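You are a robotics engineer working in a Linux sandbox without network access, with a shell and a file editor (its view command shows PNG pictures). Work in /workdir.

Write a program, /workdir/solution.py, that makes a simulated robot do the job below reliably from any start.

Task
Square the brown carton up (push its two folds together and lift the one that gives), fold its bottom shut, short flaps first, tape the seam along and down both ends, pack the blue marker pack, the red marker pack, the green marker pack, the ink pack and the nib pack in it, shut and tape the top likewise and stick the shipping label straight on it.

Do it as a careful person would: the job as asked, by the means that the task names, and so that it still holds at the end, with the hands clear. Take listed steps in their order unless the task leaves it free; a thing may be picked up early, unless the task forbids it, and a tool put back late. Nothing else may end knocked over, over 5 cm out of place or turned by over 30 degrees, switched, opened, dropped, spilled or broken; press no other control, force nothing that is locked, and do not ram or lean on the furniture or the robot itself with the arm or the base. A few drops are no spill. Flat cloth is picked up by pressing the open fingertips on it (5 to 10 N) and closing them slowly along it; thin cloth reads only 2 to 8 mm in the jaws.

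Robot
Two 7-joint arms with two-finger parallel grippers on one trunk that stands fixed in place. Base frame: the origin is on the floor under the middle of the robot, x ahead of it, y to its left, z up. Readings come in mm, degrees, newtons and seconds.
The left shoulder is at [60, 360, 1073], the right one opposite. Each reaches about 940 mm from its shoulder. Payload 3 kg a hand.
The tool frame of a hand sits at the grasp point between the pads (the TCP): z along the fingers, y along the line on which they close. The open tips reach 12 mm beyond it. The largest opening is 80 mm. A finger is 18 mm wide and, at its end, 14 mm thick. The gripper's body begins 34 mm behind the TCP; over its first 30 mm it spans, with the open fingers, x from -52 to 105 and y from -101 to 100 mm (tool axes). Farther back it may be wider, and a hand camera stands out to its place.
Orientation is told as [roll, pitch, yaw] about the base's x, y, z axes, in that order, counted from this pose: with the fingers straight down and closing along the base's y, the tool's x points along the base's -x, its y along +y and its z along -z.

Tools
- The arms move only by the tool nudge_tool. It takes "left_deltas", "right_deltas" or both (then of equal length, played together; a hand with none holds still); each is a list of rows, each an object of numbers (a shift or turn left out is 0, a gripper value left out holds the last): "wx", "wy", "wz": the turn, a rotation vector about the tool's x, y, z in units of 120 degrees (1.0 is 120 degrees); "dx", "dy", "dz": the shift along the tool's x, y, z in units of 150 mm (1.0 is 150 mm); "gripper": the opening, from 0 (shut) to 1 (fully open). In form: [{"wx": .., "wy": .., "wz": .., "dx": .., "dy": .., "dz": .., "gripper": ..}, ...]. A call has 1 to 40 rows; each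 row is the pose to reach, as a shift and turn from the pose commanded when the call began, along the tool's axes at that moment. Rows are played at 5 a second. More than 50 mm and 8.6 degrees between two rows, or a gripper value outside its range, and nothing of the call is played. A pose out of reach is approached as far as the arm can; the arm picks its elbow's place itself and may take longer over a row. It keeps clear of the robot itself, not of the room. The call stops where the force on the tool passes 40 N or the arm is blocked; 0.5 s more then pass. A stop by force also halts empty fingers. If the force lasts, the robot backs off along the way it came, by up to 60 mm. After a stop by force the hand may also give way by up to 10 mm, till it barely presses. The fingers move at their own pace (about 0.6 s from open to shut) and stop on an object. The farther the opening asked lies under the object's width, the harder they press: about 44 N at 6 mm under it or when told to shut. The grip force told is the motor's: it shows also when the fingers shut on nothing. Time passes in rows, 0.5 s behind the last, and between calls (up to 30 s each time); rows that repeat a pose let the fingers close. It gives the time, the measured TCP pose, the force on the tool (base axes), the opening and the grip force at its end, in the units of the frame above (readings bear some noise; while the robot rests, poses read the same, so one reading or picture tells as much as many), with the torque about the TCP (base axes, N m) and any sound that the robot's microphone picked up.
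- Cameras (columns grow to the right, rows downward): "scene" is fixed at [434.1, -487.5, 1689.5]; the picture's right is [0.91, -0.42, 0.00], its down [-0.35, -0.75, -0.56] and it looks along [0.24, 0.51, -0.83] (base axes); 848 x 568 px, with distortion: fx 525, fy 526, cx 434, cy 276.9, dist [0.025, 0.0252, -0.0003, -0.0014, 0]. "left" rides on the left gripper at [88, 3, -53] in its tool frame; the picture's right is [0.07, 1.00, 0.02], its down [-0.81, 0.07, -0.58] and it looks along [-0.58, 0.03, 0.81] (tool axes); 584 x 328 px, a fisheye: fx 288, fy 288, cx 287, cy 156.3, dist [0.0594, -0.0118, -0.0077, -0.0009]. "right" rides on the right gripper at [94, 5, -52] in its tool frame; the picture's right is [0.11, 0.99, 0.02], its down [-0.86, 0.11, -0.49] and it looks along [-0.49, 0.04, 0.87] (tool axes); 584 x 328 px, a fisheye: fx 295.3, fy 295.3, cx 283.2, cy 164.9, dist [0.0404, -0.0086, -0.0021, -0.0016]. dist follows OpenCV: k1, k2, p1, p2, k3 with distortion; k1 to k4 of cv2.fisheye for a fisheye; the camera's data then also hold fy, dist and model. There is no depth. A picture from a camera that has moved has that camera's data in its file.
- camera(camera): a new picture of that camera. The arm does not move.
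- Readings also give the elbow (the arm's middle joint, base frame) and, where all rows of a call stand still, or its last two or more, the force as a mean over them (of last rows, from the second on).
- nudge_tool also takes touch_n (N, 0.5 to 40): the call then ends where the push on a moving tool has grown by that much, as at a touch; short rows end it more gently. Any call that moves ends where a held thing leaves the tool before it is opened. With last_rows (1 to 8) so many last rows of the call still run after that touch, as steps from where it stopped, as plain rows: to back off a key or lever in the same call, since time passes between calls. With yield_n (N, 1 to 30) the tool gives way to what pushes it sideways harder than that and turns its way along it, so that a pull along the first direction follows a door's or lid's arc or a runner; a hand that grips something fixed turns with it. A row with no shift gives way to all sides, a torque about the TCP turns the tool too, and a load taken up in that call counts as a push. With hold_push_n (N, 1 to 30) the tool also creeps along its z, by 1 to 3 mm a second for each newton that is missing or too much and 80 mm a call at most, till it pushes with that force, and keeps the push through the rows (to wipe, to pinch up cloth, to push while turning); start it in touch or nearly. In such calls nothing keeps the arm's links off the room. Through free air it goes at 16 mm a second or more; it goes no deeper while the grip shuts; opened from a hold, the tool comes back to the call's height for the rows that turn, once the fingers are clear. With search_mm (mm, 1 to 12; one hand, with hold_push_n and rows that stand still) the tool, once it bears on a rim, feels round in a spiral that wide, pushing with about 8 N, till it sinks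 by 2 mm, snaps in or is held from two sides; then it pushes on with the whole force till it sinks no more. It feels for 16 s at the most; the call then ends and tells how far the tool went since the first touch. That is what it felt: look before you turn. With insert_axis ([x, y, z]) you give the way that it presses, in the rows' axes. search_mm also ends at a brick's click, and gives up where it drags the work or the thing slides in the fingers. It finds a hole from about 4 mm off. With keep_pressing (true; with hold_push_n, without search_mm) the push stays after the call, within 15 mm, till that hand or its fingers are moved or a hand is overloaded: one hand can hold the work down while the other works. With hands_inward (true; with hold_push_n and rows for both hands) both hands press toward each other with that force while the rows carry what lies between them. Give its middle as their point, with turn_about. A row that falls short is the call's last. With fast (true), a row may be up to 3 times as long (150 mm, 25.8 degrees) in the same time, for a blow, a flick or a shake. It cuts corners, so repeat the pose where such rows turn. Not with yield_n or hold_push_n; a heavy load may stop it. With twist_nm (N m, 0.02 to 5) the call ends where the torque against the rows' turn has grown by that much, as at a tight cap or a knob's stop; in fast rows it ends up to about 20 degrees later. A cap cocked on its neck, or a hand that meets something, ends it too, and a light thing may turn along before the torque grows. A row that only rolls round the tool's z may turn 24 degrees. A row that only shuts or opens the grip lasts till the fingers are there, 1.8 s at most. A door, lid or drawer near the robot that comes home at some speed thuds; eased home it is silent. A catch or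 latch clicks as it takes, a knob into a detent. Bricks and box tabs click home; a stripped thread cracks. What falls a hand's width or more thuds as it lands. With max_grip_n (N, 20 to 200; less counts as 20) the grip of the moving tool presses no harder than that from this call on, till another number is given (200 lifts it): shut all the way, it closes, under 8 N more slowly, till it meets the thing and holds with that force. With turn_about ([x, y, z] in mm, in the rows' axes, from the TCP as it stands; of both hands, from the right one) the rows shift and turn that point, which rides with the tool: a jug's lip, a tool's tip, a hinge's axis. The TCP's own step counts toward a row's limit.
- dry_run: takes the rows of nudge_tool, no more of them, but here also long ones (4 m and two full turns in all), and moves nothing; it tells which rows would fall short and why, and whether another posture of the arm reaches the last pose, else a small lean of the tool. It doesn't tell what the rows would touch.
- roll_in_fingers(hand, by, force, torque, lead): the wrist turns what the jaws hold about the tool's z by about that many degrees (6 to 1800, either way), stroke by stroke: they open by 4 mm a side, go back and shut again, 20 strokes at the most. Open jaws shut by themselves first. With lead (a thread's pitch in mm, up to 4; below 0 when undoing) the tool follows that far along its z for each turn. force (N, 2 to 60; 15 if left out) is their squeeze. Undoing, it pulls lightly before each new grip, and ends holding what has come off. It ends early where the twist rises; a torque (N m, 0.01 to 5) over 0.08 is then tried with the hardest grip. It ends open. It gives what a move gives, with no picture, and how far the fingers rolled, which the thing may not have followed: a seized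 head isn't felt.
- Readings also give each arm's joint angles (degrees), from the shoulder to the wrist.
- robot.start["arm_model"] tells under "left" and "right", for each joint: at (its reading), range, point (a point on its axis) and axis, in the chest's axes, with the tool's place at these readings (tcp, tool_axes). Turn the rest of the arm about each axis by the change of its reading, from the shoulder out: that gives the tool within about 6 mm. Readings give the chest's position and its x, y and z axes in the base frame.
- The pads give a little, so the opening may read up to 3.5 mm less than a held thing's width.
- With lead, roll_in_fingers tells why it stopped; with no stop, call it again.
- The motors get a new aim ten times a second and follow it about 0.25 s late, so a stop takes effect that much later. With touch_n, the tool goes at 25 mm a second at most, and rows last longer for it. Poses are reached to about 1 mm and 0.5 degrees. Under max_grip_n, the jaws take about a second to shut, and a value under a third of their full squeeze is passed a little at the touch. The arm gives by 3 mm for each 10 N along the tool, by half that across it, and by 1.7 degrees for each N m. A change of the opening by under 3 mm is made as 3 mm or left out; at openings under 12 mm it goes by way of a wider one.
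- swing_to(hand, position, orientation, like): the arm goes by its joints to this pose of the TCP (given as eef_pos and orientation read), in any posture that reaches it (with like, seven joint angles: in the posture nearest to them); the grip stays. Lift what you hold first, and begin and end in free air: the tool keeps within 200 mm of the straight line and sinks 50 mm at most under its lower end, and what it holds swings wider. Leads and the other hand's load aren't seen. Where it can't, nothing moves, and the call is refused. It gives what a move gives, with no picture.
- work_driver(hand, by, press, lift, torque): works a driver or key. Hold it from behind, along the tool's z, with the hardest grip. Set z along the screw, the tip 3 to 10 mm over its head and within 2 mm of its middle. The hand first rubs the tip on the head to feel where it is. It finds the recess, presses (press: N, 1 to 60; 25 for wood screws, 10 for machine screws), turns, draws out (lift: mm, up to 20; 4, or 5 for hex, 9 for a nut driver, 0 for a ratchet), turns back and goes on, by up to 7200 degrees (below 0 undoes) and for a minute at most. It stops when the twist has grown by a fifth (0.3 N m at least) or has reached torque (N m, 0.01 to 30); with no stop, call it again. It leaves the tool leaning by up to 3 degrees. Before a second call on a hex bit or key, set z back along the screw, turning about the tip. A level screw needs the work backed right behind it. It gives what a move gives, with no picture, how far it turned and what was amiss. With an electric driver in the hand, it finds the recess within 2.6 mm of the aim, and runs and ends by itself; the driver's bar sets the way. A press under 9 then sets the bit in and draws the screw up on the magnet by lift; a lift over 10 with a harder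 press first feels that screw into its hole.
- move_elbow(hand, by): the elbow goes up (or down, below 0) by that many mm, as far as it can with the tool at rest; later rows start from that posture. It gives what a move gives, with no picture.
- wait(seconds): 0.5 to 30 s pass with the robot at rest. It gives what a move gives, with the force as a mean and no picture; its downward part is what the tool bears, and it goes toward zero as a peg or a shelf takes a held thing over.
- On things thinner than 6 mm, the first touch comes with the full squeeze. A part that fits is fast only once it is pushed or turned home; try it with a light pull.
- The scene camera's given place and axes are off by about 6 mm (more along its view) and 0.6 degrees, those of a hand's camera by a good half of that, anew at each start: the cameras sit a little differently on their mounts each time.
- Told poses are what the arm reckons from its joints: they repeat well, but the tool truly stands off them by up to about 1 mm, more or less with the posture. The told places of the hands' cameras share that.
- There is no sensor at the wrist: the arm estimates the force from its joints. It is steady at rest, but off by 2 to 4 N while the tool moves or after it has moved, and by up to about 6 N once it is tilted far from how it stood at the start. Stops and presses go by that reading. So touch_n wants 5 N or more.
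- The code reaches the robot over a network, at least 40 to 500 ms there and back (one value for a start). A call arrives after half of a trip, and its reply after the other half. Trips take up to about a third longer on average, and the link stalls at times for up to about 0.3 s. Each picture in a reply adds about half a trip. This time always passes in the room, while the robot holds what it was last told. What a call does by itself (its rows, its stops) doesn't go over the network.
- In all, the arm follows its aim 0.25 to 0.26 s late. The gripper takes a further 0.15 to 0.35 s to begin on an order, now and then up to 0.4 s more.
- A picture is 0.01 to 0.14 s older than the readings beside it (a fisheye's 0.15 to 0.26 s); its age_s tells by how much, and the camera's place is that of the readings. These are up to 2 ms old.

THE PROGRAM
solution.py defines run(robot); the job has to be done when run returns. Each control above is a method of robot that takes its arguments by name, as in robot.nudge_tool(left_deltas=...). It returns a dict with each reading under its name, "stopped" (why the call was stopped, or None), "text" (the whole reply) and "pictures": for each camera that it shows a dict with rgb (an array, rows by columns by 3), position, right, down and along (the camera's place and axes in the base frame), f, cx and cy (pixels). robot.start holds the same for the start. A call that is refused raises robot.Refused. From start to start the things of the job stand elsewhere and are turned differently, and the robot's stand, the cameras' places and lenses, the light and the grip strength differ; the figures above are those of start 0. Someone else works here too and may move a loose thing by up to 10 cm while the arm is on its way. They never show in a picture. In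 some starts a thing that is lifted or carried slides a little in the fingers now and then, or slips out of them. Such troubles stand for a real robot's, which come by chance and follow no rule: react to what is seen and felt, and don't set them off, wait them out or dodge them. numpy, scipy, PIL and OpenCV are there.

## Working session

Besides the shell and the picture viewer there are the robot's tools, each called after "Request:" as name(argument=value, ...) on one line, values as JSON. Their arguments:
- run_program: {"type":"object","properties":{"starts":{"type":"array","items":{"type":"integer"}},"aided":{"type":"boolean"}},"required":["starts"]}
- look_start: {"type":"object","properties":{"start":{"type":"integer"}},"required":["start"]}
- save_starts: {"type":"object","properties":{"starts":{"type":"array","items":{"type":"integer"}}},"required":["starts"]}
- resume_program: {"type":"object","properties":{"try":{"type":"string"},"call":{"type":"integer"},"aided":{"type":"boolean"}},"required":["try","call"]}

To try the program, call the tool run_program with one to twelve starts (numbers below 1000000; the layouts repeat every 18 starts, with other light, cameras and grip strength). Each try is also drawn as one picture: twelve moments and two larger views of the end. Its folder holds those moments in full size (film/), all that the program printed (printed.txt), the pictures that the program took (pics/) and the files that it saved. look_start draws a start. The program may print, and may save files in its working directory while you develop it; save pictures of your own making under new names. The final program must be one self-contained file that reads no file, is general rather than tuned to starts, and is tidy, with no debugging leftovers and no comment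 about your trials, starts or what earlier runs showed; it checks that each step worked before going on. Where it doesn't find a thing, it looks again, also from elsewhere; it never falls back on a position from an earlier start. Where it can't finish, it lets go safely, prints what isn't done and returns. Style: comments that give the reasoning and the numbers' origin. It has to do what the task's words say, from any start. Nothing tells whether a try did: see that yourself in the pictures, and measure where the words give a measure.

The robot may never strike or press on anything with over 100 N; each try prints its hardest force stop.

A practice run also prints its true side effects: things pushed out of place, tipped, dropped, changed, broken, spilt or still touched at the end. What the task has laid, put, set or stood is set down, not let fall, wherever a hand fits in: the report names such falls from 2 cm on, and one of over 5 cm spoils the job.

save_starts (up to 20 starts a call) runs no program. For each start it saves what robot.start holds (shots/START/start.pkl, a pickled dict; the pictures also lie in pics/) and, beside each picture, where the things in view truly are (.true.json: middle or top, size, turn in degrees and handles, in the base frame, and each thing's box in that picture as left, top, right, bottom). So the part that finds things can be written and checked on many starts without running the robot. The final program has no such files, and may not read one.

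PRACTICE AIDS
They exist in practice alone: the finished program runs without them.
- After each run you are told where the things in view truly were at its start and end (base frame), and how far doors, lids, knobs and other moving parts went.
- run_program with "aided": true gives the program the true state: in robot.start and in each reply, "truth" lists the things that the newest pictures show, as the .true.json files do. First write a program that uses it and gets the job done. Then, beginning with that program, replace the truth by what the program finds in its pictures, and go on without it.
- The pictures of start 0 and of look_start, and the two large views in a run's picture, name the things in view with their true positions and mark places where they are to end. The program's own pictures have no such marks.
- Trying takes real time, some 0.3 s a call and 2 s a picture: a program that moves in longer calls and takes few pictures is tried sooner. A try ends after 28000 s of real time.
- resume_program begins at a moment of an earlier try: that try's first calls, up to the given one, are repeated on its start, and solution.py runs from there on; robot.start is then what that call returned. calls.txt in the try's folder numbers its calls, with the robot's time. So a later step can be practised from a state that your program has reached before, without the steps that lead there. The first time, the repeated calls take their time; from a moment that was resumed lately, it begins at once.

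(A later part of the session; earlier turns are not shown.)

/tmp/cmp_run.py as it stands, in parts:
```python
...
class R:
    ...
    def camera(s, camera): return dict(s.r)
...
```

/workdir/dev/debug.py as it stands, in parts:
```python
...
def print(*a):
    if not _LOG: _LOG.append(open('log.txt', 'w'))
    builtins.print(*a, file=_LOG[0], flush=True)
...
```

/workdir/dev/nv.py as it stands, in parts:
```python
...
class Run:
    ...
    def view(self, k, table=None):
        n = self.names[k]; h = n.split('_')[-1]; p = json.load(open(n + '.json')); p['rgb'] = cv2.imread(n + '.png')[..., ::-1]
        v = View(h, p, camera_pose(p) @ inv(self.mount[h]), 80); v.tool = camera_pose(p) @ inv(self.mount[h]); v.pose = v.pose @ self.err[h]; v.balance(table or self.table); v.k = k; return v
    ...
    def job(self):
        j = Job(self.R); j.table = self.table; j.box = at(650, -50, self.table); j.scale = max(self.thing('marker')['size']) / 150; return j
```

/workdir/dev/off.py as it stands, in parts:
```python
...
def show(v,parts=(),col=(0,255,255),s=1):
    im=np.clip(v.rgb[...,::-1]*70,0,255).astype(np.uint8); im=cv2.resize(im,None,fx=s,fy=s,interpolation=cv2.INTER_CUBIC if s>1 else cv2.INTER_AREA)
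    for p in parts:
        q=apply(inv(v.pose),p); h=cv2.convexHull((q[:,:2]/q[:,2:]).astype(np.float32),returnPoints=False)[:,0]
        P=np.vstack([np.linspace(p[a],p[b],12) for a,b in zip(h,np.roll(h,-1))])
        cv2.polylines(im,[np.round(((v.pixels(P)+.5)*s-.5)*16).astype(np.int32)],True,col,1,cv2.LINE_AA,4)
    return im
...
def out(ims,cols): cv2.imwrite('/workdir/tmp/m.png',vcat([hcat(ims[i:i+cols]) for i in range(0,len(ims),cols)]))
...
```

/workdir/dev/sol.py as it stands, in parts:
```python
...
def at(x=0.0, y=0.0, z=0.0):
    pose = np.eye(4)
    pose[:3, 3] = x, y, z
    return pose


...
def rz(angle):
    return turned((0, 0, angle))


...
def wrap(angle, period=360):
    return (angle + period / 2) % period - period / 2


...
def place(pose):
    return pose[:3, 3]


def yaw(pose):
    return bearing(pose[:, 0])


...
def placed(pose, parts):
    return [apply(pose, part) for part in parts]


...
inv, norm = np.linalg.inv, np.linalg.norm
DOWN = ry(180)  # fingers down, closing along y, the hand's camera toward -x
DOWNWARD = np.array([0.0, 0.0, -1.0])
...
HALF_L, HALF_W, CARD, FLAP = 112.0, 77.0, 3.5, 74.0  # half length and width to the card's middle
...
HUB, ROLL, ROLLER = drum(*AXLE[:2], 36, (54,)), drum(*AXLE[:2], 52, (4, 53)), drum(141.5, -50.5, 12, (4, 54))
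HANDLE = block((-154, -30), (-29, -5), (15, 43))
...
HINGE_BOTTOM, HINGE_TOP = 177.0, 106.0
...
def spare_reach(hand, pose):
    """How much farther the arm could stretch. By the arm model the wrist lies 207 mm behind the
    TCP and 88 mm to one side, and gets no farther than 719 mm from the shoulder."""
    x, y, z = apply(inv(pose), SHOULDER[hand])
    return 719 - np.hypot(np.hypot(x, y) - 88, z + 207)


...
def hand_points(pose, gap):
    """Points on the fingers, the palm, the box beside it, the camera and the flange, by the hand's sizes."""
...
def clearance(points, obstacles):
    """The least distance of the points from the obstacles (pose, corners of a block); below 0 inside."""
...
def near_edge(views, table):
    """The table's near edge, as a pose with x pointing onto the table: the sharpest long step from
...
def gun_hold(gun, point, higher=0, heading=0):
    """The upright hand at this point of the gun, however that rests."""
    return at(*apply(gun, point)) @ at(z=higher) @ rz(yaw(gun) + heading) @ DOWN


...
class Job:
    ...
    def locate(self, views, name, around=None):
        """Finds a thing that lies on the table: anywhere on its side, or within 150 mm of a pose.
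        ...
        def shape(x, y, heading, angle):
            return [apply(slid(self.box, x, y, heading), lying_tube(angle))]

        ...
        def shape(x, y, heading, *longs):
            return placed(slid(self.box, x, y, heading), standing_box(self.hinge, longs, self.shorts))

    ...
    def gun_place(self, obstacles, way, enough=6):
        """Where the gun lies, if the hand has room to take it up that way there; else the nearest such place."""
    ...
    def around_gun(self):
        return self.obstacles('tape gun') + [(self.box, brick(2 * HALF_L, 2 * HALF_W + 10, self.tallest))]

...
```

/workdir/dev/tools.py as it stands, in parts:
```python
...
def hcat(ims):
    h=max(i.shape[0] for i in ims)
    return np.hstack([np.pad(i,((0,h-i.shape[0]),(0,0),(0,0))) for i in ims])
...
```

```bash
cd /workdir/dev; cat > g1.py <<'EOF'
from nv import *
r = Run('122.247'); j = r.job(); j.box=at(658,-42,r.table)@rz(-15); j.hinge=HINGE_TOP; j.tallest=HINGE_TOP+FLAP
sv=[r.view(k,740) for k in sorted(r.names)[1:11]]; j.edge=near_edge(sv,r.table); j.where={n:j.locate(sv,n) for n in ('label','tape gun')}; j.gun_home=j.where['tape gun']
print('edge',place(j.edge),yaw(j.edge),'label',place(j.where['label']),yaw(j.where['label']),'home',place(j.gun_home),yaw(j.gun_home))
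ims=[]
for ks in ((637,640),(661,664),(667,670),(673,676),(694,697),(755,759)):
    vs=[r.view(k) for k in ks]
    try: g=j.locate(vs,'tape gun')
    except Setback as e: print(ks,e); ims+=[show(v) for v in vs]; continue
    j.where['tape gun']=g; print(ks,place(g),yaw(g),g[2,2])
    if ks[0] in (637,661,673,755): ims+=[show(v,placed(g,[HANDLE,ROLL,ROLLER])) for v in vs]
goal=j.gun_place(j.around_gun(),hanging_way); print('goal',place(goal),yaw(goal))
pickle.dump({k:v for k,v in j.__dict__.items() if k not in('arms','eyes')},open('/workdir/tmp/j247.pkl','wb'))
start=g; heading = wrap(yaw(start) - 45, 180) + 45 - yaw(start)
def way(spot, higher, turn=0): return [gun_hold(gun @ spot, (0, 0, 29), higher, heading + turn) for gun in (start, goal)]
for w in [way(at(a,-17),18) for a in (-68,-130)]+[way(at(30,-5),39,t) for t in (90,-90)]:
    print([(place(p),round(spare_reach('right',p)),round(clearance(hand_points(p,56),j.around_gun()))) for p in w], round(spare_reach('right',at(z=60)@w[0])))
out(ims,2)
EOF
python3 g1.py
```

```text
edge [539.    0.7 732. ] 1.0 label [ 762.8 -414.5  807. ] -2.657501332048663 home [ 732.6 -241.7  732. ] 40.87872707641265
(637, 640) [ 695.9 -211.6  732. ] 40.5211032613223 1.0
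(661, 664) the tape gun is not to be seen
(667, 670) [ 932.8 -287.7  787.9] 169.60424401704321 -0.9975640502598242
(673, 676) [ 932.8 -292.5  787.9] 169.0435303885003 -0.9975640502598241
(694, 697) [ 934.7 -306.8  787.9] 167.46354493819265 -0.9975640502598241
(755, 759) [ 938.6 -340.3  787.9] 155.76079297438767 -0.9975640502598242
goal [ 718.6 -220.3  787.9] 175.76079297438767
[(array([ 991.6, -382.8,  772.3]), -130, 38), (array([ 783. , -242.1,  772.3]), 68, 13)] -126
[(array([1048. , -408.2,  767.9]), -188, 91), (array([ 844.7, -246.7,  767.9]), 7, 12)] -183
[(array([ 907.4, -331.7,  800.1]), -44, 38), (array([ 686.4, -222.9,  800.1]), 162, 31)] -41
[(array([ 907.4, -331.7,  800.1]), -44, 38), (array([ 686.4, -222.9,  800.1]), 162, -25)] -41
```

View /workdir/tmp/m.png

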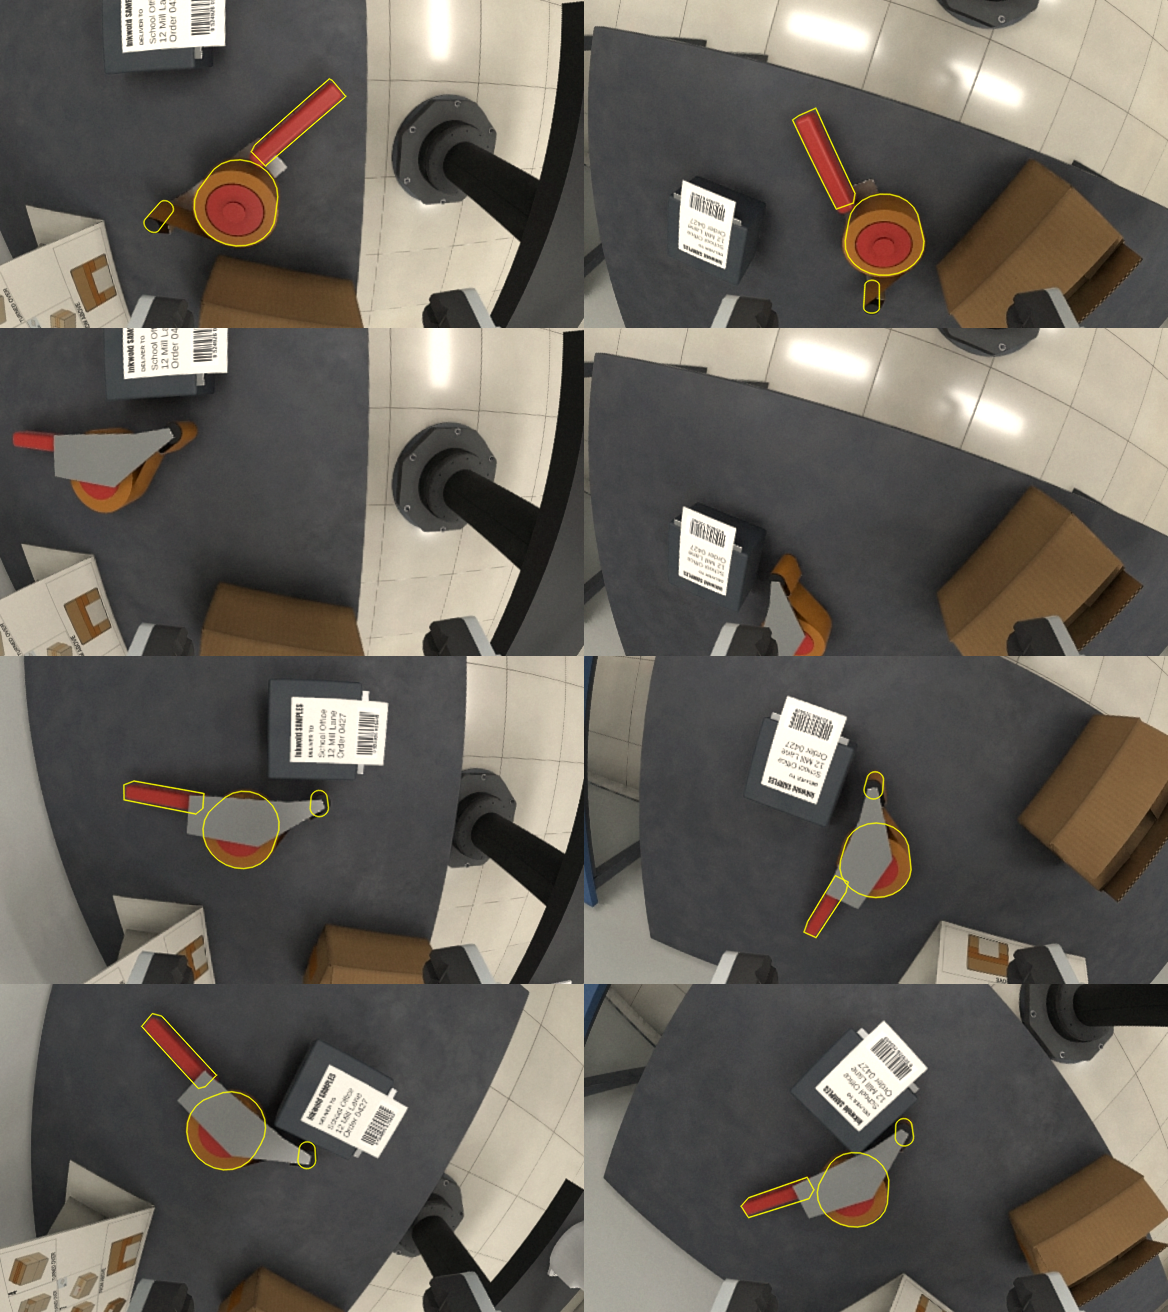

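```bash
cd /workdir/dev; ls ../runs/122_start250/pics/*.png | sed 's/.*\///;s/.png//' | sort -n | tail -42 | tr '\n' ' '; echo; sed -n '575,680p' ../runs/122_start250/calls.txt | sed 's/ s nudge_tool/n/; s/ s swing_to/S/; s/ s camera/C/' | tr '\n' ';'; echo; ls ../runs/122_start244/pics/*.png | sed 's/.*\///;s/.png//' | sort -n | tr '\n' ' '; echo; sed -n '125,260p' ../runs/122_start244/calls.txt | sed 's/ s nudge_tool/n/; s/ s swing_to/S/; s/ s camera/C/' | tr '\n' ';'; cat debug.py
```

```text
514_left 517_left 520_left 536_left 541_left 542_right 553_left 554_right 583_left 584_right 588_left 589_right 603_left 604_right 609_right 612_right 645_left 646_right 651_right 655_right 667_right 670_right 686_right 689_right 701_right 704_right 765_left 766_right 770_left 771_right 778_right 781_right 794_right 797_right 801_left 802_right 805_right 808_right 828_left 829_right 844_left 845_right 
575 1161.8n;576 1168.9n;577 1171.3n;578 1172.6n;579 1175.0n;580 1176.5n;581 1177.4n;582 1180.9S;583 1182.6n;584 1185.0S;585 1186.7S;586 1189.2n;587 1189.4C;588 1189.7C;589 1191.5S;590 1192.7n;591 1194.3S;592 1196.0n;593 1196.2C;594 1198.9S;595 1200.6n;596 1200.8C;597 1206.9S;598 1208.0n;599 1210.7n;600 1212.6n;601 1215.7n;602 1218.4n;603 1219.9n;604 1221.0n;605 1222.2n;606 1224.1S;607 1225.9n;608 1226.1C;609 1228.9S;610 1230.6n;611 1230.8C;612 1235.5S;613 1237.0n;614 1239.7n;615 1241.8n;616 1243.9n;617 1246.3S;618 1248.5n;619 1251.6n;620 1253.5n;621 1255.0n;622 1256.2n;623 1257.7n;624 1260.3S;625 1262.0n;626 1262.2C;627 1264.9S;628 1266.7n;629 1266.9C;630 1270.5S;631 1272.7n;632 1275.4n;633 1277.5n;634 1279.8n;635 1281.7n;636 1283.2n;637 1284.4n;638 1285.9n;639 1288.5S;640 1290.6n;641 1290.8C;642 1293.5S;643 1295.2n;644 1295.4C;645 1297.4S;646 1299.5n;647 1302.0n;648 1304.1n;649 1307.9n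;650 1312.7n;651 1315.4n;652 1318.4S;653 1319.7n;654 1321.0n;655 1324.7n;656 1326.2n;657 1327.7n;658 1329.3n;659 1331.6n;660 1333.5n;661 1335.6n;662 1337.7n;663 1339.0n;664 1340.3n;665 1343.9n;666 1345.6n;667 1347.3n;668 1349.0n;669 1350.7n;670 1352.4n;671 1354.1n;672 1360.0n;673 1365.0n;674 1373.7n;675 1374.6n;676 1378.5n;677 1381.0n;678 1383.4n;679 1385.3n;680 1386.6n;
000_left 000_right 000_scene 005_left 006_right 011_left 012_right 017_left 018_right 023_left 024_right 029_left 030_right 035_left 036_right 041_left 042_right 068_left 069_right 074_left 075_right 102_left 103_right 138_left 139_right 143_left 144_right 159_left 160_right 165_right 170_right 184_right 189_right 288_left 289_right 294_right 299_right 315_left 316_right 321_right 325_right 403_left 404_right 408_left 409_right 423_left 424_right 439_left 440_right 453_left 454_right 458_left 459_right 464_left 467_left 470_left 487_left 491_left 492_right 497_left 500_left 503_left 520_left 524_left 525_right 530_left 533_left 536_left 549_left 552_left 555_left 572_left 576_left 577_right 582_left 585_left 588_left 601_left 604_left 607_left 621_left 622_right 627_left 630_left 633_left 650_left 654_left 655_right 660_left 663_left 666_left 679_left 682_left 685_left 701_left 705_left 706_right 718_left 719_right 748_left 749_right 753_left 754_right 767_left 768_right 773_right 776_right 850_right 853_right 857_right 860_right 863_right 866_right 869_right 872_right 884_right 887_right 890_right 893_right 907_right 910_right 926_right 929_right 941_right 944_right 949_left 950_right 954_left 955_right 962_right 965_right 969_left 970_right 973_right 976_right 996_left 997_right 1012_left 1013_right 
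125 246.2n;126 248.9S;127 250.6S;128 252.8n;129 252.8C;130 253.0C;131 254.7S;132 255.7n;133 257.6S;134 259.3n;135 259.4C;136 260.5n;137 263.0S;138 264.8n;139 264.9C;140 269.1n;141 270.4S;142 272.4n;143 274.9n;144 276.9n;145 278.5n;146 280.3n;147 281.8n;148 282.9n;149 284.6n;150 287.6S;151 289.8n;152 289.9C;153 290.9n;154 293.4S;155 295.2n;156 295.3C;157 296.6n;158 298.0S;159 300.4n;160 302.8n;161 304.6n;162 308.2n;163 312.0n;164 314.5n;165 317.0S;166 318.2n;167 319.4n;168 322.6n;169 323.8n;170 325.2n;171 326.4n;172 328.2n;173 330.0n;174 331.2n;175 332.4n;176 333.5n;177 334.7n;178 335.9n;179 337.2n;180 338.4n;181 339.6n;182 340.8n;183 342.0n;184 343.2n;185 344.4n;186 345.5n;187 346.7n;188 347.9n;189 349.9n;190 351.9n;191 355.4n;192 357.0n;193 358.6n;194 359.8n;195 365.8n;196 370.8n;197 379.3n;198 380.3n;199 384.1n;200 386.5n;201 388.5n;202 389.9n;203 391.1n;204 392.5n;205 394.1n;206 395.2n;207 396.4n;208 397.6n;209 398.8n;210 400.0n;211 401.4n;212 402.6n;213 403.8n;214 404.9n;215 406.1n;216 407.3n;217 408.5n;218 409.7n;219 410.9n;220 412.0n;221 414.0n;222 416.0n;223 417.6n;224 419.2n;225 420.8n;226 422.4n;227 423.9n;228 426.1n;229 428.3n;230 429.7n;231 431.1n;232 433.9S;233 435.4n;234 444.0n;235 445.4n;236 451.4n;237 453.6n;238 454.8n;239 456.4n;240 457.8n;241 459.1n;242 461.4S;243 462.8n;244 465.1S;245 467.2S;246 469.6n;247 469.6C;248 469.8C;249 471.6S;250 472.6n;251 474.7S;252 476.5n;253 476.6C;254 477.6n;255 480.2S;256 482.0n;257 482.1C;258 483.5n;259 484.9S;260 487.3n;

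# ======================= DEV HARNESS (not in the final program) =======================
import builtins, pickle, base64, sys, time, traceback
np.set_printoptions(precision=1, suppress=True, linewidth=200)
_LOG = []
def print(*a):
    if not _LOG: _LOG.append(open('log.txt', 'w'))
    builtins.print(*a, file=_LOG[0], flush=True)
def _I(a): return str([int(round(float(v))) for v in a]).replace(' ', '')
def _F(a): return str([round(float(v), 1) for v in a]).replace(' ', '')
class Spy:
    def __init__(s, robot, n):
        s.r, s.n, s.start, s.Refused, s.truth, s.fresh = robot, n, robot.start, robot.Refused, {}, []
        s.trace = open('trace.txt', 'w'); s.shots = open('shots.pkl', 'wb'); s.job = None; s.step = s.heard = ''
        s.note(robot.start)
    def note(s, rep):
        tr = rep.get('truth')
        if tr:
            if isinstance(tr, dict): tr = tr.get('things', tr)
            if isinstance(tr, dict): tr = [x for v in tr.values() for x in (v['things'] if isinstance(v, dict) else v)]
            s.fresh = tr
            for x in tr: s.truth[x['name']] = x
    def carton(s):
        T = {x['name']: x for x in s.fresh}; o = ''
        c = T.get('brown carton')
        if c: o += f" c={_I(c['centre'])},{c['yaw']:.0f},{c['tilt']}"
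        for n, x in sorted(T.items()):
            if 'now' in x and abs(x['now']) > 1.5 and not ('back wall' in n and 'brown carton left wall' in T):
                o += ' ' + ''.join(w[0] for w in n.split()[2:4]) + f"={x['now']:.0f}"
        return o
    def packs(s):
        o = ''; c = [x for x in s.fresh if x['name'] == 'brown carton inside']
        B = s.job.box
        for x in s.fresh:
            if x['name'].endswith(' pack'):
                p = apply(inv(B), x['centre'])
                if abs(p[0]) < 120 and abs(p[1]) < 90: o += f" {x['name'][0]}{_I(np.r_[p, wrap(x['yaw'] - yaw(B), 180), x.get('tilt', 0), x['foot_top_z'][1] - s.job.table])}"
        return o
    def label(s):
        return ''.join(f" lab{_I(np.r_[apply(inv(s.job.box), x['centre']), wrap(x['yaw'] + 90 - yaw(s.job.box), 180), x.get('tilt', 0), np.array(x['foot_top_z']) - s.job.table])}" for x in s.fresh if x['name'] == 'shipping label')
    def __getattr__(s, name):
        def call(**kw):
            f = sys._getframe(1); where = []
            while f:
                if isinstance(f.f_locals.get('self'), Job): where.append(f'{f.f_code.co_name}:{f.f_lineno}')
                f = f.f_back
            s.n += 1
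            try: rep = getattr(s.r, name)(**kw); s.note(rep)
            except s.Refused as e:
                print('  REFUSED', s.n, name, where[:3], str(e)[:60]); s.n -= 1; raise
            line = f"{s.n} {'<'.join(where[:2])}"
            if name == 'camera':
                p = dict(rep['pictures'][kw['camera']]); p['png'] = cv2.imencode('.png', p.pop('rgb'))[1]
                pickle.dump(dict(n=s.n, step=s.step, where=where, hand=kw['camera'], pic=p, truth=s.fresh, gap=s.job.arms.gap(kw['camera']) if kw['camera'] in SIDE else 0), s.shots); s.shots.flush()
                line += ' cam ' + kw['camera']
            elif name == 'dry_run':
                line += ' dry ' + rep['text'][:200].replace('\n', '|')
            else:
                for h in SIDE:
                    F = rep[h + '_wrist_force']
                    if h + '_deltas' in kw:
                        d = kw[h + '_deltas'][-1]
                        aim = apply(s.job.arms.aim[h], np.array([d['dx'], d['dy'], d['dz']]) * 150)
                        line += f" {h[0].upper()}{_I(aim - (0, 0, getattr(s.job, 'table', 0)))} e{_F(rep[h + '_eef_pos'] - aim)} F{_I(F)} g{rep[h + '_finger_gap']:.1f} T{_F(rep[h + '_torque'])} q{_I(rep[h + '_joint angles'])}"
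                    elif name == 'swing_to' and kw['hand'] == h:
                        line += f" {h[0].upper()}{_I(np.array(kw['position']) - (0, 0, s.job.table))} swing e{_F(np.array(rep[h + '_eef_pos']) - kw['position'])} F{_I(F)} t{rep['t'] - s.job.arms.reply['t']:.1f} q{_I(rep[h + '_joint angles'])}"
                        if abs(np.array(rep[h + '_joint angles']) - kw['like']).max() > 40: print('  unlike', s.n, where[1], _I(rep[h + '_joint angles']), _I(kw['like']))
                    elif norm(F) > 7: line += f" {h[0]}F{_I(F)}"
                line += s.carton() if 'tap' not in s.step else s.carton()[:30]
                g = [x for x in s.fresh if x['name'] == 'red tape gun']
                if g and 18 < rep['right_finger_gap'] < 32 and 'tap' in s.step:
                    ro, pi, he = rep['right_orientation']; G = inv(at(*rep['right_eef_pos']) @ rz(he) @ ry(pi) @ rx(ro) @ DOWN @ inv(GUN_GRIP))
                    line += ' G' + _I(apply(G, g[0]['centre']) - (0, 0, 29)) + _I(apply(G, g[0]['handles'][0]) - (-94, -17, 29))
                if 'packing' in s.step: line += s.packs()
                if 'label' in s.step: line += s.label()
                s.heard += ''.join(w[0] for l in rep['text'].split('\n') if l.startswith('heard') for w in l.split()[1:]) + ('|' if 'heard' in rep['text'] else '')
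                extra = [l for l in rep['text'].split('\n') if not l.startswith(('left_', 'right_', 'chest', 't:', 'left joints allow', 'right joints allow', 'hardest press', 'stops so far'))]
                odd = [l for l in extra if not l.startswith('heard')]
                if odd: print('  NOTE', s.n, where[:2], odd[0][:150])
                if extra or rep['stopped']: line += f" !! {rep['stopped'] or ''} " + '|'.join(extra)[:260]
            builtins.print(line, file=s.trace, flush=True)
            return rep
        return call
def run(robot):
    global SPY
    n, first, state = RESUME if RESUME else (0, 0, None)
    SPY = Spy(robot, n)
    if state:
        job = Job.__new__(Job); d = pickle.loads(base64.b64decode(state))
        job.longs = job.shorts = (0, 0); job.__dict__.update(d['job']); job.arms = Arms.__new__(Arms); job.eyes = Eyes.__new__(Eyes)
        job.arms.__dict__.update(d['arms'], robot=SPY); job.eyes.__dict__.update(d['eyes'], robot=SPY, arms=job.arms)
    else:
        job = Job(SPY)
    SPY.job = job; t0 = time.time()
    strip = lambda o: {k: v for k, v in o.__dict__.items() if k not in ('robot', 'arms', 'eyes', 'steps')}
    def save(i):
        a = strip(job.arms); a['reply'] = {k: v for k, v in a['reply'].items() if k not in ('pictures', 'truth')}
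        pickle.dump((SPY.n, dict(job=strip(job), arms=a, eyes=strip(job.eyes))), open(f'state{i}.pkl', 'wb'))
    job.gun_home = (job.gun_home or [None])[0] if isinstance(job.gun_home, list) else job.gun_home; job.__dict__.setdefault('gun_slip', 0.0); job.arms.__dict__.setdefault('heard', [])
    def wrap_step(i, name, step):
        tries = []
        def go():
            if not tries: save(i)
            tries.append(1); SPY.step = name; print('==', i, name, f'call={SPY.n} t={job.arms.reply["t"]:.0f} real={time.time() - t0:.0f}' + SPY.carton())
            try: step()
            except (Setback, SPY.Refused) as e:
                print('SETBACK', i, SPY.n, str(e)[:200])
                if STOP: raise SystemError
                raise
            finally:
                if SPY.heard: print('  heard', SPY.heard); SPY.heard = ''
            save(i + 1)
        return name, go
    todo = [wrap_step(i, *x) for i, x in enumerate(job.steps())][first:LAST]
    job.steps = lambda: todo
    try:
        job.work()
        print(f'== end call={SPY.n} t={job.arms.reply["t"]:.0f} real={time.time() - t0:.0f}' + SPY.label() + SPY.carton())
        if 'extra' in globals(): extra(job)
    except Exception as e:
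        print('FAILED', SPY.n, repr(e), '' if isinstance(e, (Setback, SystemError)) else traceback.format_exc()[-900:])
_fit = fit
def fit(*a):
    global MATCH
    r = _fit(*a); MATCH = round(float(r[1]), 2); return r
_locate = Job.locate
def _truth_pose(name, near):
    key = {'flat carton': 'brown carton', 'tape gun': 'red tape gun', 'label': 'shipping label'}.get(name, name)
    if 'marker' in name: c = [x for x in SPY.fresh if x['name'] == 'marker pack']
    else: c = [SPY.truth[key]] if key in SPY.truth else []
    if not c: return None
    x = min(c, key=lambda x: norm(np.array(x['centre']) - place(near)))
    T = at(*x['centre'][:2], x['foot_top_z'][0]) @ rz(x['yaw'] + (90 if name in ('flat carton', 'label') else 0))
    return T @ at(0, -75) if name == 'flat carton' else T
def _loc(self, views, name, *a, **k):
    P = _locate(self, views, name, *a, **k); T = _truth_pose(name, P)
    print(f'  {name}:', _I(np.r_[place(P)[:2], yaw(P)]), f'm{MATCH}', sys._getframe(1).f_code.co_name, '' if T is None else 'err ' + _F(np.r_[place(P) - place(T), wrap(yaw(P) - yaw(T), 180)]))
    return P
Job.locate = _loc

def _truth_box(job):
    T = {x['name']: x for x in SPY.fresh}; c = T.get('brown carton')
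    if not c: return ''
    e = -apply(inv(job.box), c['centre']); e[1] -= np.sign(e[1]) * HALF_W; e[2] += job.hinge - 52
    return 'err ' + _F(np.r_[e, wrap(yaw(job.box) - c['yaw'], 180)])
_find = Job.find_box
def _fb(self, *a, **k):
    old = self.box; r = _find(self, *a, **k)
    print('  box:', _I(np.r_[place(self.box)[:2], yaw(self.box)]), 'moved', _I(np.r_[place(inv(old) @ self.box)[:2], yaw(inv(old) @ self.box)]), _I(self.longs), f'm{MATCH}', _truth_box(self), SPY.carton().split(' ', 2)[-1].replace('=90', ''), SPY.packs())
    return r
Job.find_box = _fb
```

View /workdir/runs/122_start250/film.png

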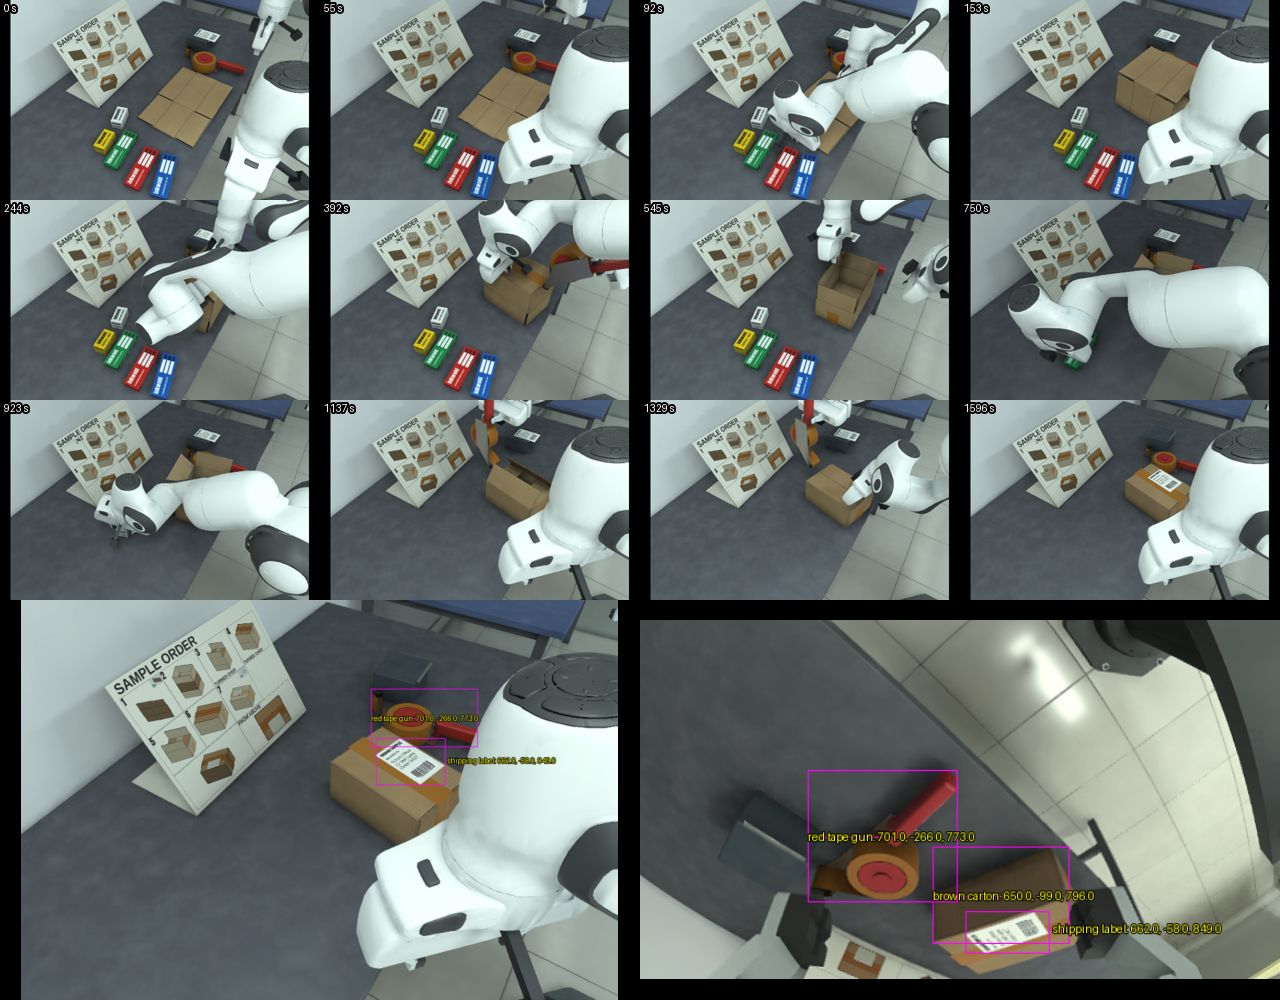

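```bash
cd /workdir/dev; sed -n '545,590p' ../runs/122_start250/calls.txt | sed 's/ s nudge_tool/n/; s/ s swing_to/S/; s/ s camera/C/' | tr '\n' ';'; ls ../runs/122_start250/film; cat > g2.py <<'EOF'
from nv import *
ims=[]
for run,pairs in (('122.250',((609,612),(651,655))),('122.244',((294,299),(321,325),(850,853),(869,872)))):
    r=Run(run); j=r.job()
    for ks in pairs:
        vs=[r.view(k) for k in ks]
        try: g=j.locate(vs,'tape gun'); print(run,ks,place(g),round(yaw(g)),round(g[2,2],2))
        except Setback as e: print(run,ks,e)
        ims.append(cv2.putText(show(vs[0]),f'{run} {ks[0]}',(2,16),0,.55,(0,255,255),2))
out(ims,3)
EOF
python3 g2.py
```

```text
545 1106.3n;546 1106.6C;547 1106.9C;548 1108.7S;549 1109.8n;550 1111.5S;551 1113.2n;552 1113.4C;553 1116.1S;554 1117.8n;555 1118.0C;556 1120.1S;557 1122.4n;558 1124.9n;559 1126.8n;560 1130.5n;561 1134.7n;562 1137.4n;563 1140.5S;564 1141.8n;565 1143.1n;566 1146.2n;567 1147.7n;568 1149.2n;569 1150.8n;570 1152.1n;571 1153.9n;572 1155.5n;573 1157.0n;574 1159.9S;575 1161.8n;576 1168.9n;577 1171.3n;578 1172.6n;579 1175.0n;580 1176.5n;581 1177.4n;582 1180.9S;583 1182.6n;584 1185.0S;585 1186.7S;586 1189.2n;587 1189.4C;588 1189.7C;589 1191.5S;590 1192.7n;00_0s.png
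01_55s.png
02_92s.png
03_153s.png
04_244s.png
05_392s.png
06_545s.png
07_750s.png
08_923s.png
09_1137s.png
10_1329s.png
11_1596s.png
122.250 (609, 612) [ 701.8 -266.2  744. ] 3 1.0
122.250 (651, 655) [ 642.6 -255.9  793. ] -71 0.0
122.244 (294, 299) [ 784.7 -179.6  730. ] 1 1.0
122.244 (321, 325) [ 753.1 -194.3  730. ] 4 1.0
122.244 (850, 853) the tape gun is not to be seen
122.244 (869, 872) [874.  -89.1 779. ] -150 0.0
```

View /workdir/tmp/m.png

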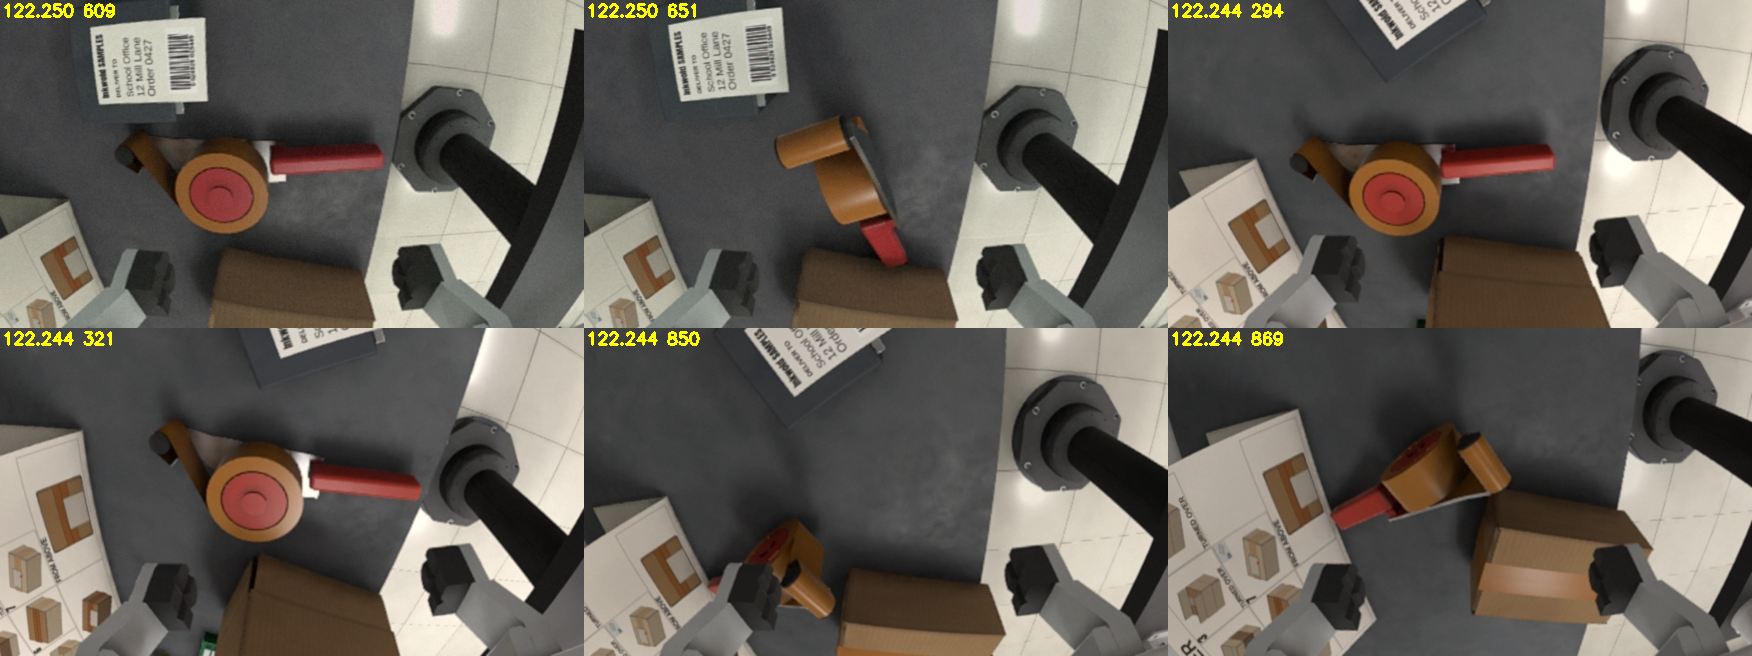

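```bash
cd /workdir; python3 - <<'EOF'
import cv2,numpy as np
ims=[cv2.imread(f'runs/122_start250/film/{n}.png') for n in ('09_1137s','10_1329s')]; print(ims[0].shape)
h,w=ims[0].shape[:2]
cv2.imwrite('tmp/m.png',np.hstack([cv2.resize(i[:int(h*.62),int(w*.38):int(w*.78)],None,fx=2.4*848/w,fy=2.4*848/w,interpolation=cv2.INTER_CUBIC) for i in ims]))
EOF
cat > /workdir/solution.py <<'EOF'
def run(robot):
    s = robot.start
    print([l for l in s['text'].split('\n') if not l.startswith(('left_', 'chest', 'right_el', 'right_j', 'left j', 'right j'))])
    tr = robot.camera(camera='right').get('truth'); robot.camera(camera='scene')
    tr = tr.get('things', tr) if isinstance(tr, dict) else tr
    print([{k: v for k, v in x.items() if k != 'box'} for x in tr if 'gun' in x['name']])
EOF
```

```text
(400, 640, 3)
```

View /workdir/tmp/m.png

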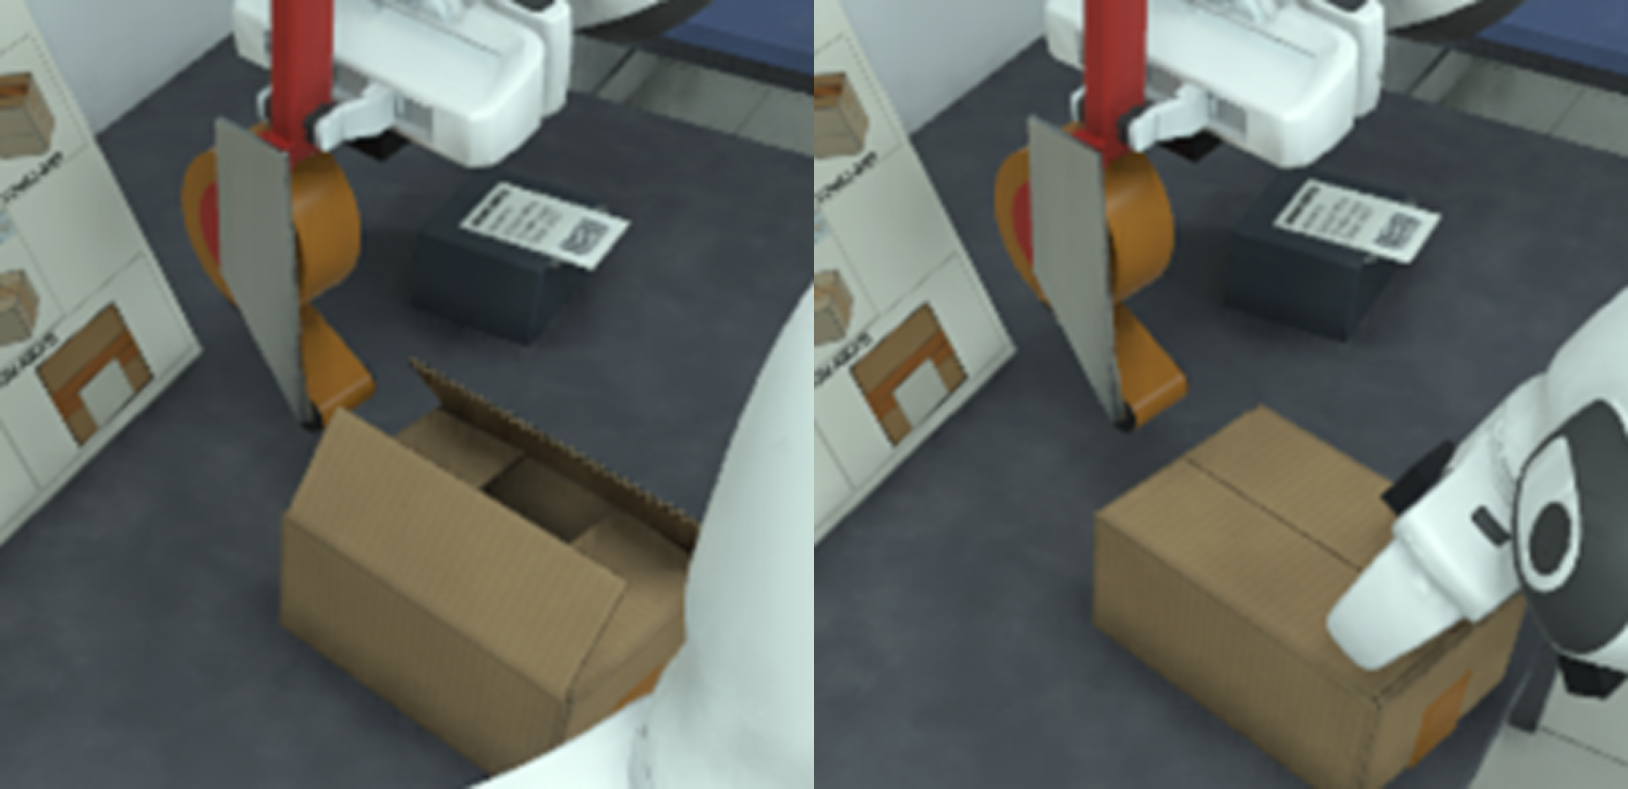

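Request:
resume_program(try="122_start250", call=572, aided=true)

```text
start 250: the program ran to its end; ended at 1156 s after 2 calls; force stops 1, the hardest at 42 N; side effects: order carton back top is still touched; order carton front top is still touched; order gun is still touched; picture: runs/124_start250/film.png
truly, at the start (base frame, mm): brown carton middle [708.0, 71.0, 745.0], turned -94.0 degrees; marker pack middle [623.0, 334.0, 755.0], turned -76.0 degrees; brown carton inside top [663.0, 74.0, 822.0], turned -94.0 degrees; marker pack middle [702.0, 348.0, 755.0], turned -85.0 degrees; marker pack middle [805.0, 325.0, 755.0], turned -84.0 degrees; ink pack middle [871.0, 333.0, 764.0], turned -82.0 degrees; nib pack middle [890.0, 216.0, 764.0], turned -73.0 degrees; shipping label middle [793.0, -410.0, 819.0], turned -92.0 degrees; brown carton right bottom flap middle [611.0, -108.0, 748.0], turned to -0.0 degrees (shut 90.0, open 0.0); brown carton back bottom flap middle [609.0, -73.0, 754.0], turned to 0.0 degrees (shut 90.0, open 0.0); brown carton back wall middle [698.0, -79.0, 754.0], turned to 178.0 degrees (shut 90.0, open 0.0); red tape gun middle [702.0, -266.0, 773.0], turned 3.0 degrees; brown carton front bottom flap middle [619.0, 77.0, 745.0], turned to 0.0 degrees (shut 90.0, open 0.0); brown carton back top flap middle [787.0, -84.0, 754.0], turned to 0.0 degrees (shut 90.0, open 0.0); brown carton left bottom flap middle [625.0, 111.0, 752.0], turned to 0.0 degrees (shut 90.0, open 0.0); brown carton left wall middle [710.0, 106.0, 752.0], turned to 2.0 degrees (shut 90.0, open 0.0)
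truly, at the end (base frame, mm): brown carton middle [648.0, -100.0, 796.0], turned 165.0 degrees; marker pack middle [682.0, 5.0, 762.0], turned 153.0 degrees; brown carton inside top [668.0, -26.0, 751.0], turned 165.0 degrees; marker pack middle [655.0, -55.0, 762.0], turned 152.0 degrees; marker pack middle [668.0, 7.0, 784.0], turned 152.0 degrees; ink pack middle [609.0, -34.0, 794.0], turned 154.0 degrees; nib pack middle [687.0, -61.0, 794.0], turned -26.0 degrees; shipping label middle [793.0, -410.0, 819.0], turned -92.0 degrees; brown carton right top flap middle [597.0, -7.0, 843.0], turned to 89.6 degrees (shut 90.0, open 0.0); brown carton right wall middle [561.0, 4.0, 796.0], turned to 89.9 degrees (shut 90.0, open 0.0); brown carton back top flap middle [679.0, 11.0, 848.0], turned to 88.6 degrees (shut 90.0, open 0.0); brown carton front top flap middle [658.0, -63.0, 848.0], turned to 88.6 degrees (shut 90.0, open 0.0); brown carton right bottom flap middle [597.0, -7.0, 749.0], turned to 89.7 degrees (shut 90.0, open 0.0); brown carton back wall middle [689.0, 48.0, 796.0], turned to 90.1 degrees (shut 90.0, open 0.0); brown carton back bottom flap middle [679.0, 11.0, 745.0], turned to 90.0 degrees (shut 90.0, open 0.0); brown carton front bottom flap middle [658.0, -63.0, 745.0], turned to 90.0 degrees (shut 90.0, open 0.0)
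truly, parts that move: brown carton right bottom flap turns from 90 (shut) to 0 (open) degrees: -0 at the start, -0 to 107.5 on the way, 89.7 at the end; brown carton back bottom flap turns from 90 (shut) to 0 (open) degrees: 0 at the start, -2.3 to 90.3 on the way, 90 at the end; brown carton back wall turns from 90 (shut) to 0 (open) degrees: 178 at the start, 45 to 178 on the way, 90.1 at the end; brown carton front bottom flap turns from 90 (shut) to 0 (open) degrees: 0 at the start, -1.9 to 90.3 on the way, 90 at the end; brown carton back top flap turns from 90 (shut) to 0 (open) degrees: 0 at the start, -103.8 to 90 on the way, 88.6 at the end; brown carton left bottom flap turns from 90 (shut) to 0 (open) degrees: 0 at the start, 0 to 109.8 on the way, 89.7 at the end; brown carton left wall turns from 90 (shut) to 0 (open) degrees: 2 at the start, 2 to 135 on the way, 89.9 at the end; brown carton left top flap turns from 90 (shut) to 0 (open) degrees: 0 at the start, -5.8 to 102.3 on the way, 89.6 at the end
['t: 1155.5', 'right_eef_pos: [828.4, -72.9, 1040.7]', 'right_orientation: [32.1, 81.9, -73.7]', 'right_wrist_force: [-2.1, -0.2, 2.2]', 'right_torque: [0.46, 0.27, -0.25]', 'right_finger_gap: 22.1', 'right_grip_force: 42.7', 'stops so far: 1, the hardest at 42 N']
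[]
```

```bash
cd /workdir; ls runs/124_start250/pics | tail -8; python3 - <<'EOF'
import cv2,numpy as np,glob
fs=sorted(glob.glob('runs/124_start250/pics/*.png'),key=lambda f:int(f.split('/')[-1].split('_')[0]))[-2:]
a,b=[cv2.imread(f) for f in fs]; c=cv2.imread(sorted(glob.glob('runs/124_start250/film/*'))[-1]); h,w=c.shape[:2]
c=cv2.resize(c[:int(h*.62),int(w*.38):int(w*.78)],None,fx=2.2,fy=2.2,interpolation=cv2.INTER_CUBIC)
import sys; sys.path.insert(0,'dev'); from tools import hcat
cv2.imwrite('tmp/m.png',hcat([a,b,c]))
EOF
```

```text
632_right.json
632_right.png
633_scene.json
633_scene.png
```

View /workdir/tmp/m.png

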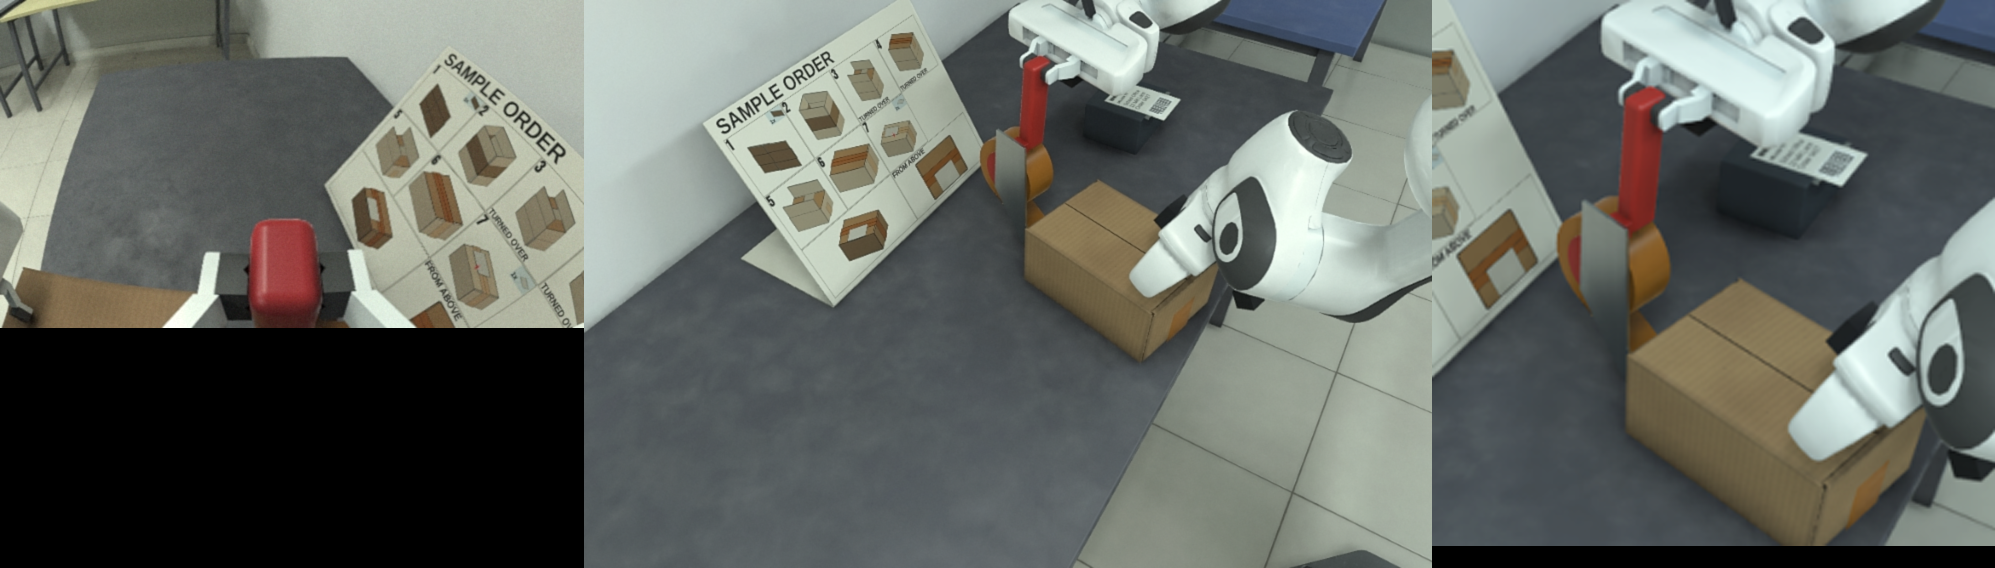

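```bash
cd /workdir/dev
python3 build.py last=7 stop=1; cat t.sh; cat x.py | head -30
```

```text
#!/bin/bash
# t.sh run.start first last [keep: q T c]: trace lines
r=${1%%.*}; s=${1##*.}; d=$(ls -d /workdir/runs/$(printf %03d $r)_start$s); k=${4:-x}
awk -v a=$2 -v b=$3 '$1>=a && $1<=b' $d/trace.txt | grep -v ' cam ' | sed -E "s/ (bb|fb|lb|rb|lw|rw|bw)=90//g; s/<[a-z_<>]*:[0-9]+//; s/hardest press.*N//; s/ G\[.*\]\[[^]]*\]//" | { [[ $k == *q* ]] && cat || sed -E 's/ q\[[^]]*\]//g'; } | { [[ $k == *T* ]] && cat || sed -E 's/ T\[[^]]*\]//g'; } | { [[ $k == *c* ]] && cat || sed -E 's/ c=[^!]*//'; } | cut -c1-${W:-220}

def extra(job):
    SPY.step = 'taping'
    arms = job.arms; arms.reply = SPY.start; arms.aim = {h: arms.pose(h) for h in SIDE}; SPY.n = 258
    arms.heard = ['snap']
    job.gun_home = job.where['tape gun']
    job.where['tape gun'] = job.gun_place(job.around_gun(), gun_rise)
    job.longs = job.shorts = TAPED
    job.back_off()
    for k, s in enumerate((0, 15, -15, 0, 25)):
        print('== attempt', k, SPY.n)
        if job.attempt('taping', job.tape_seam, s): print('OK', SPY.n); break
```

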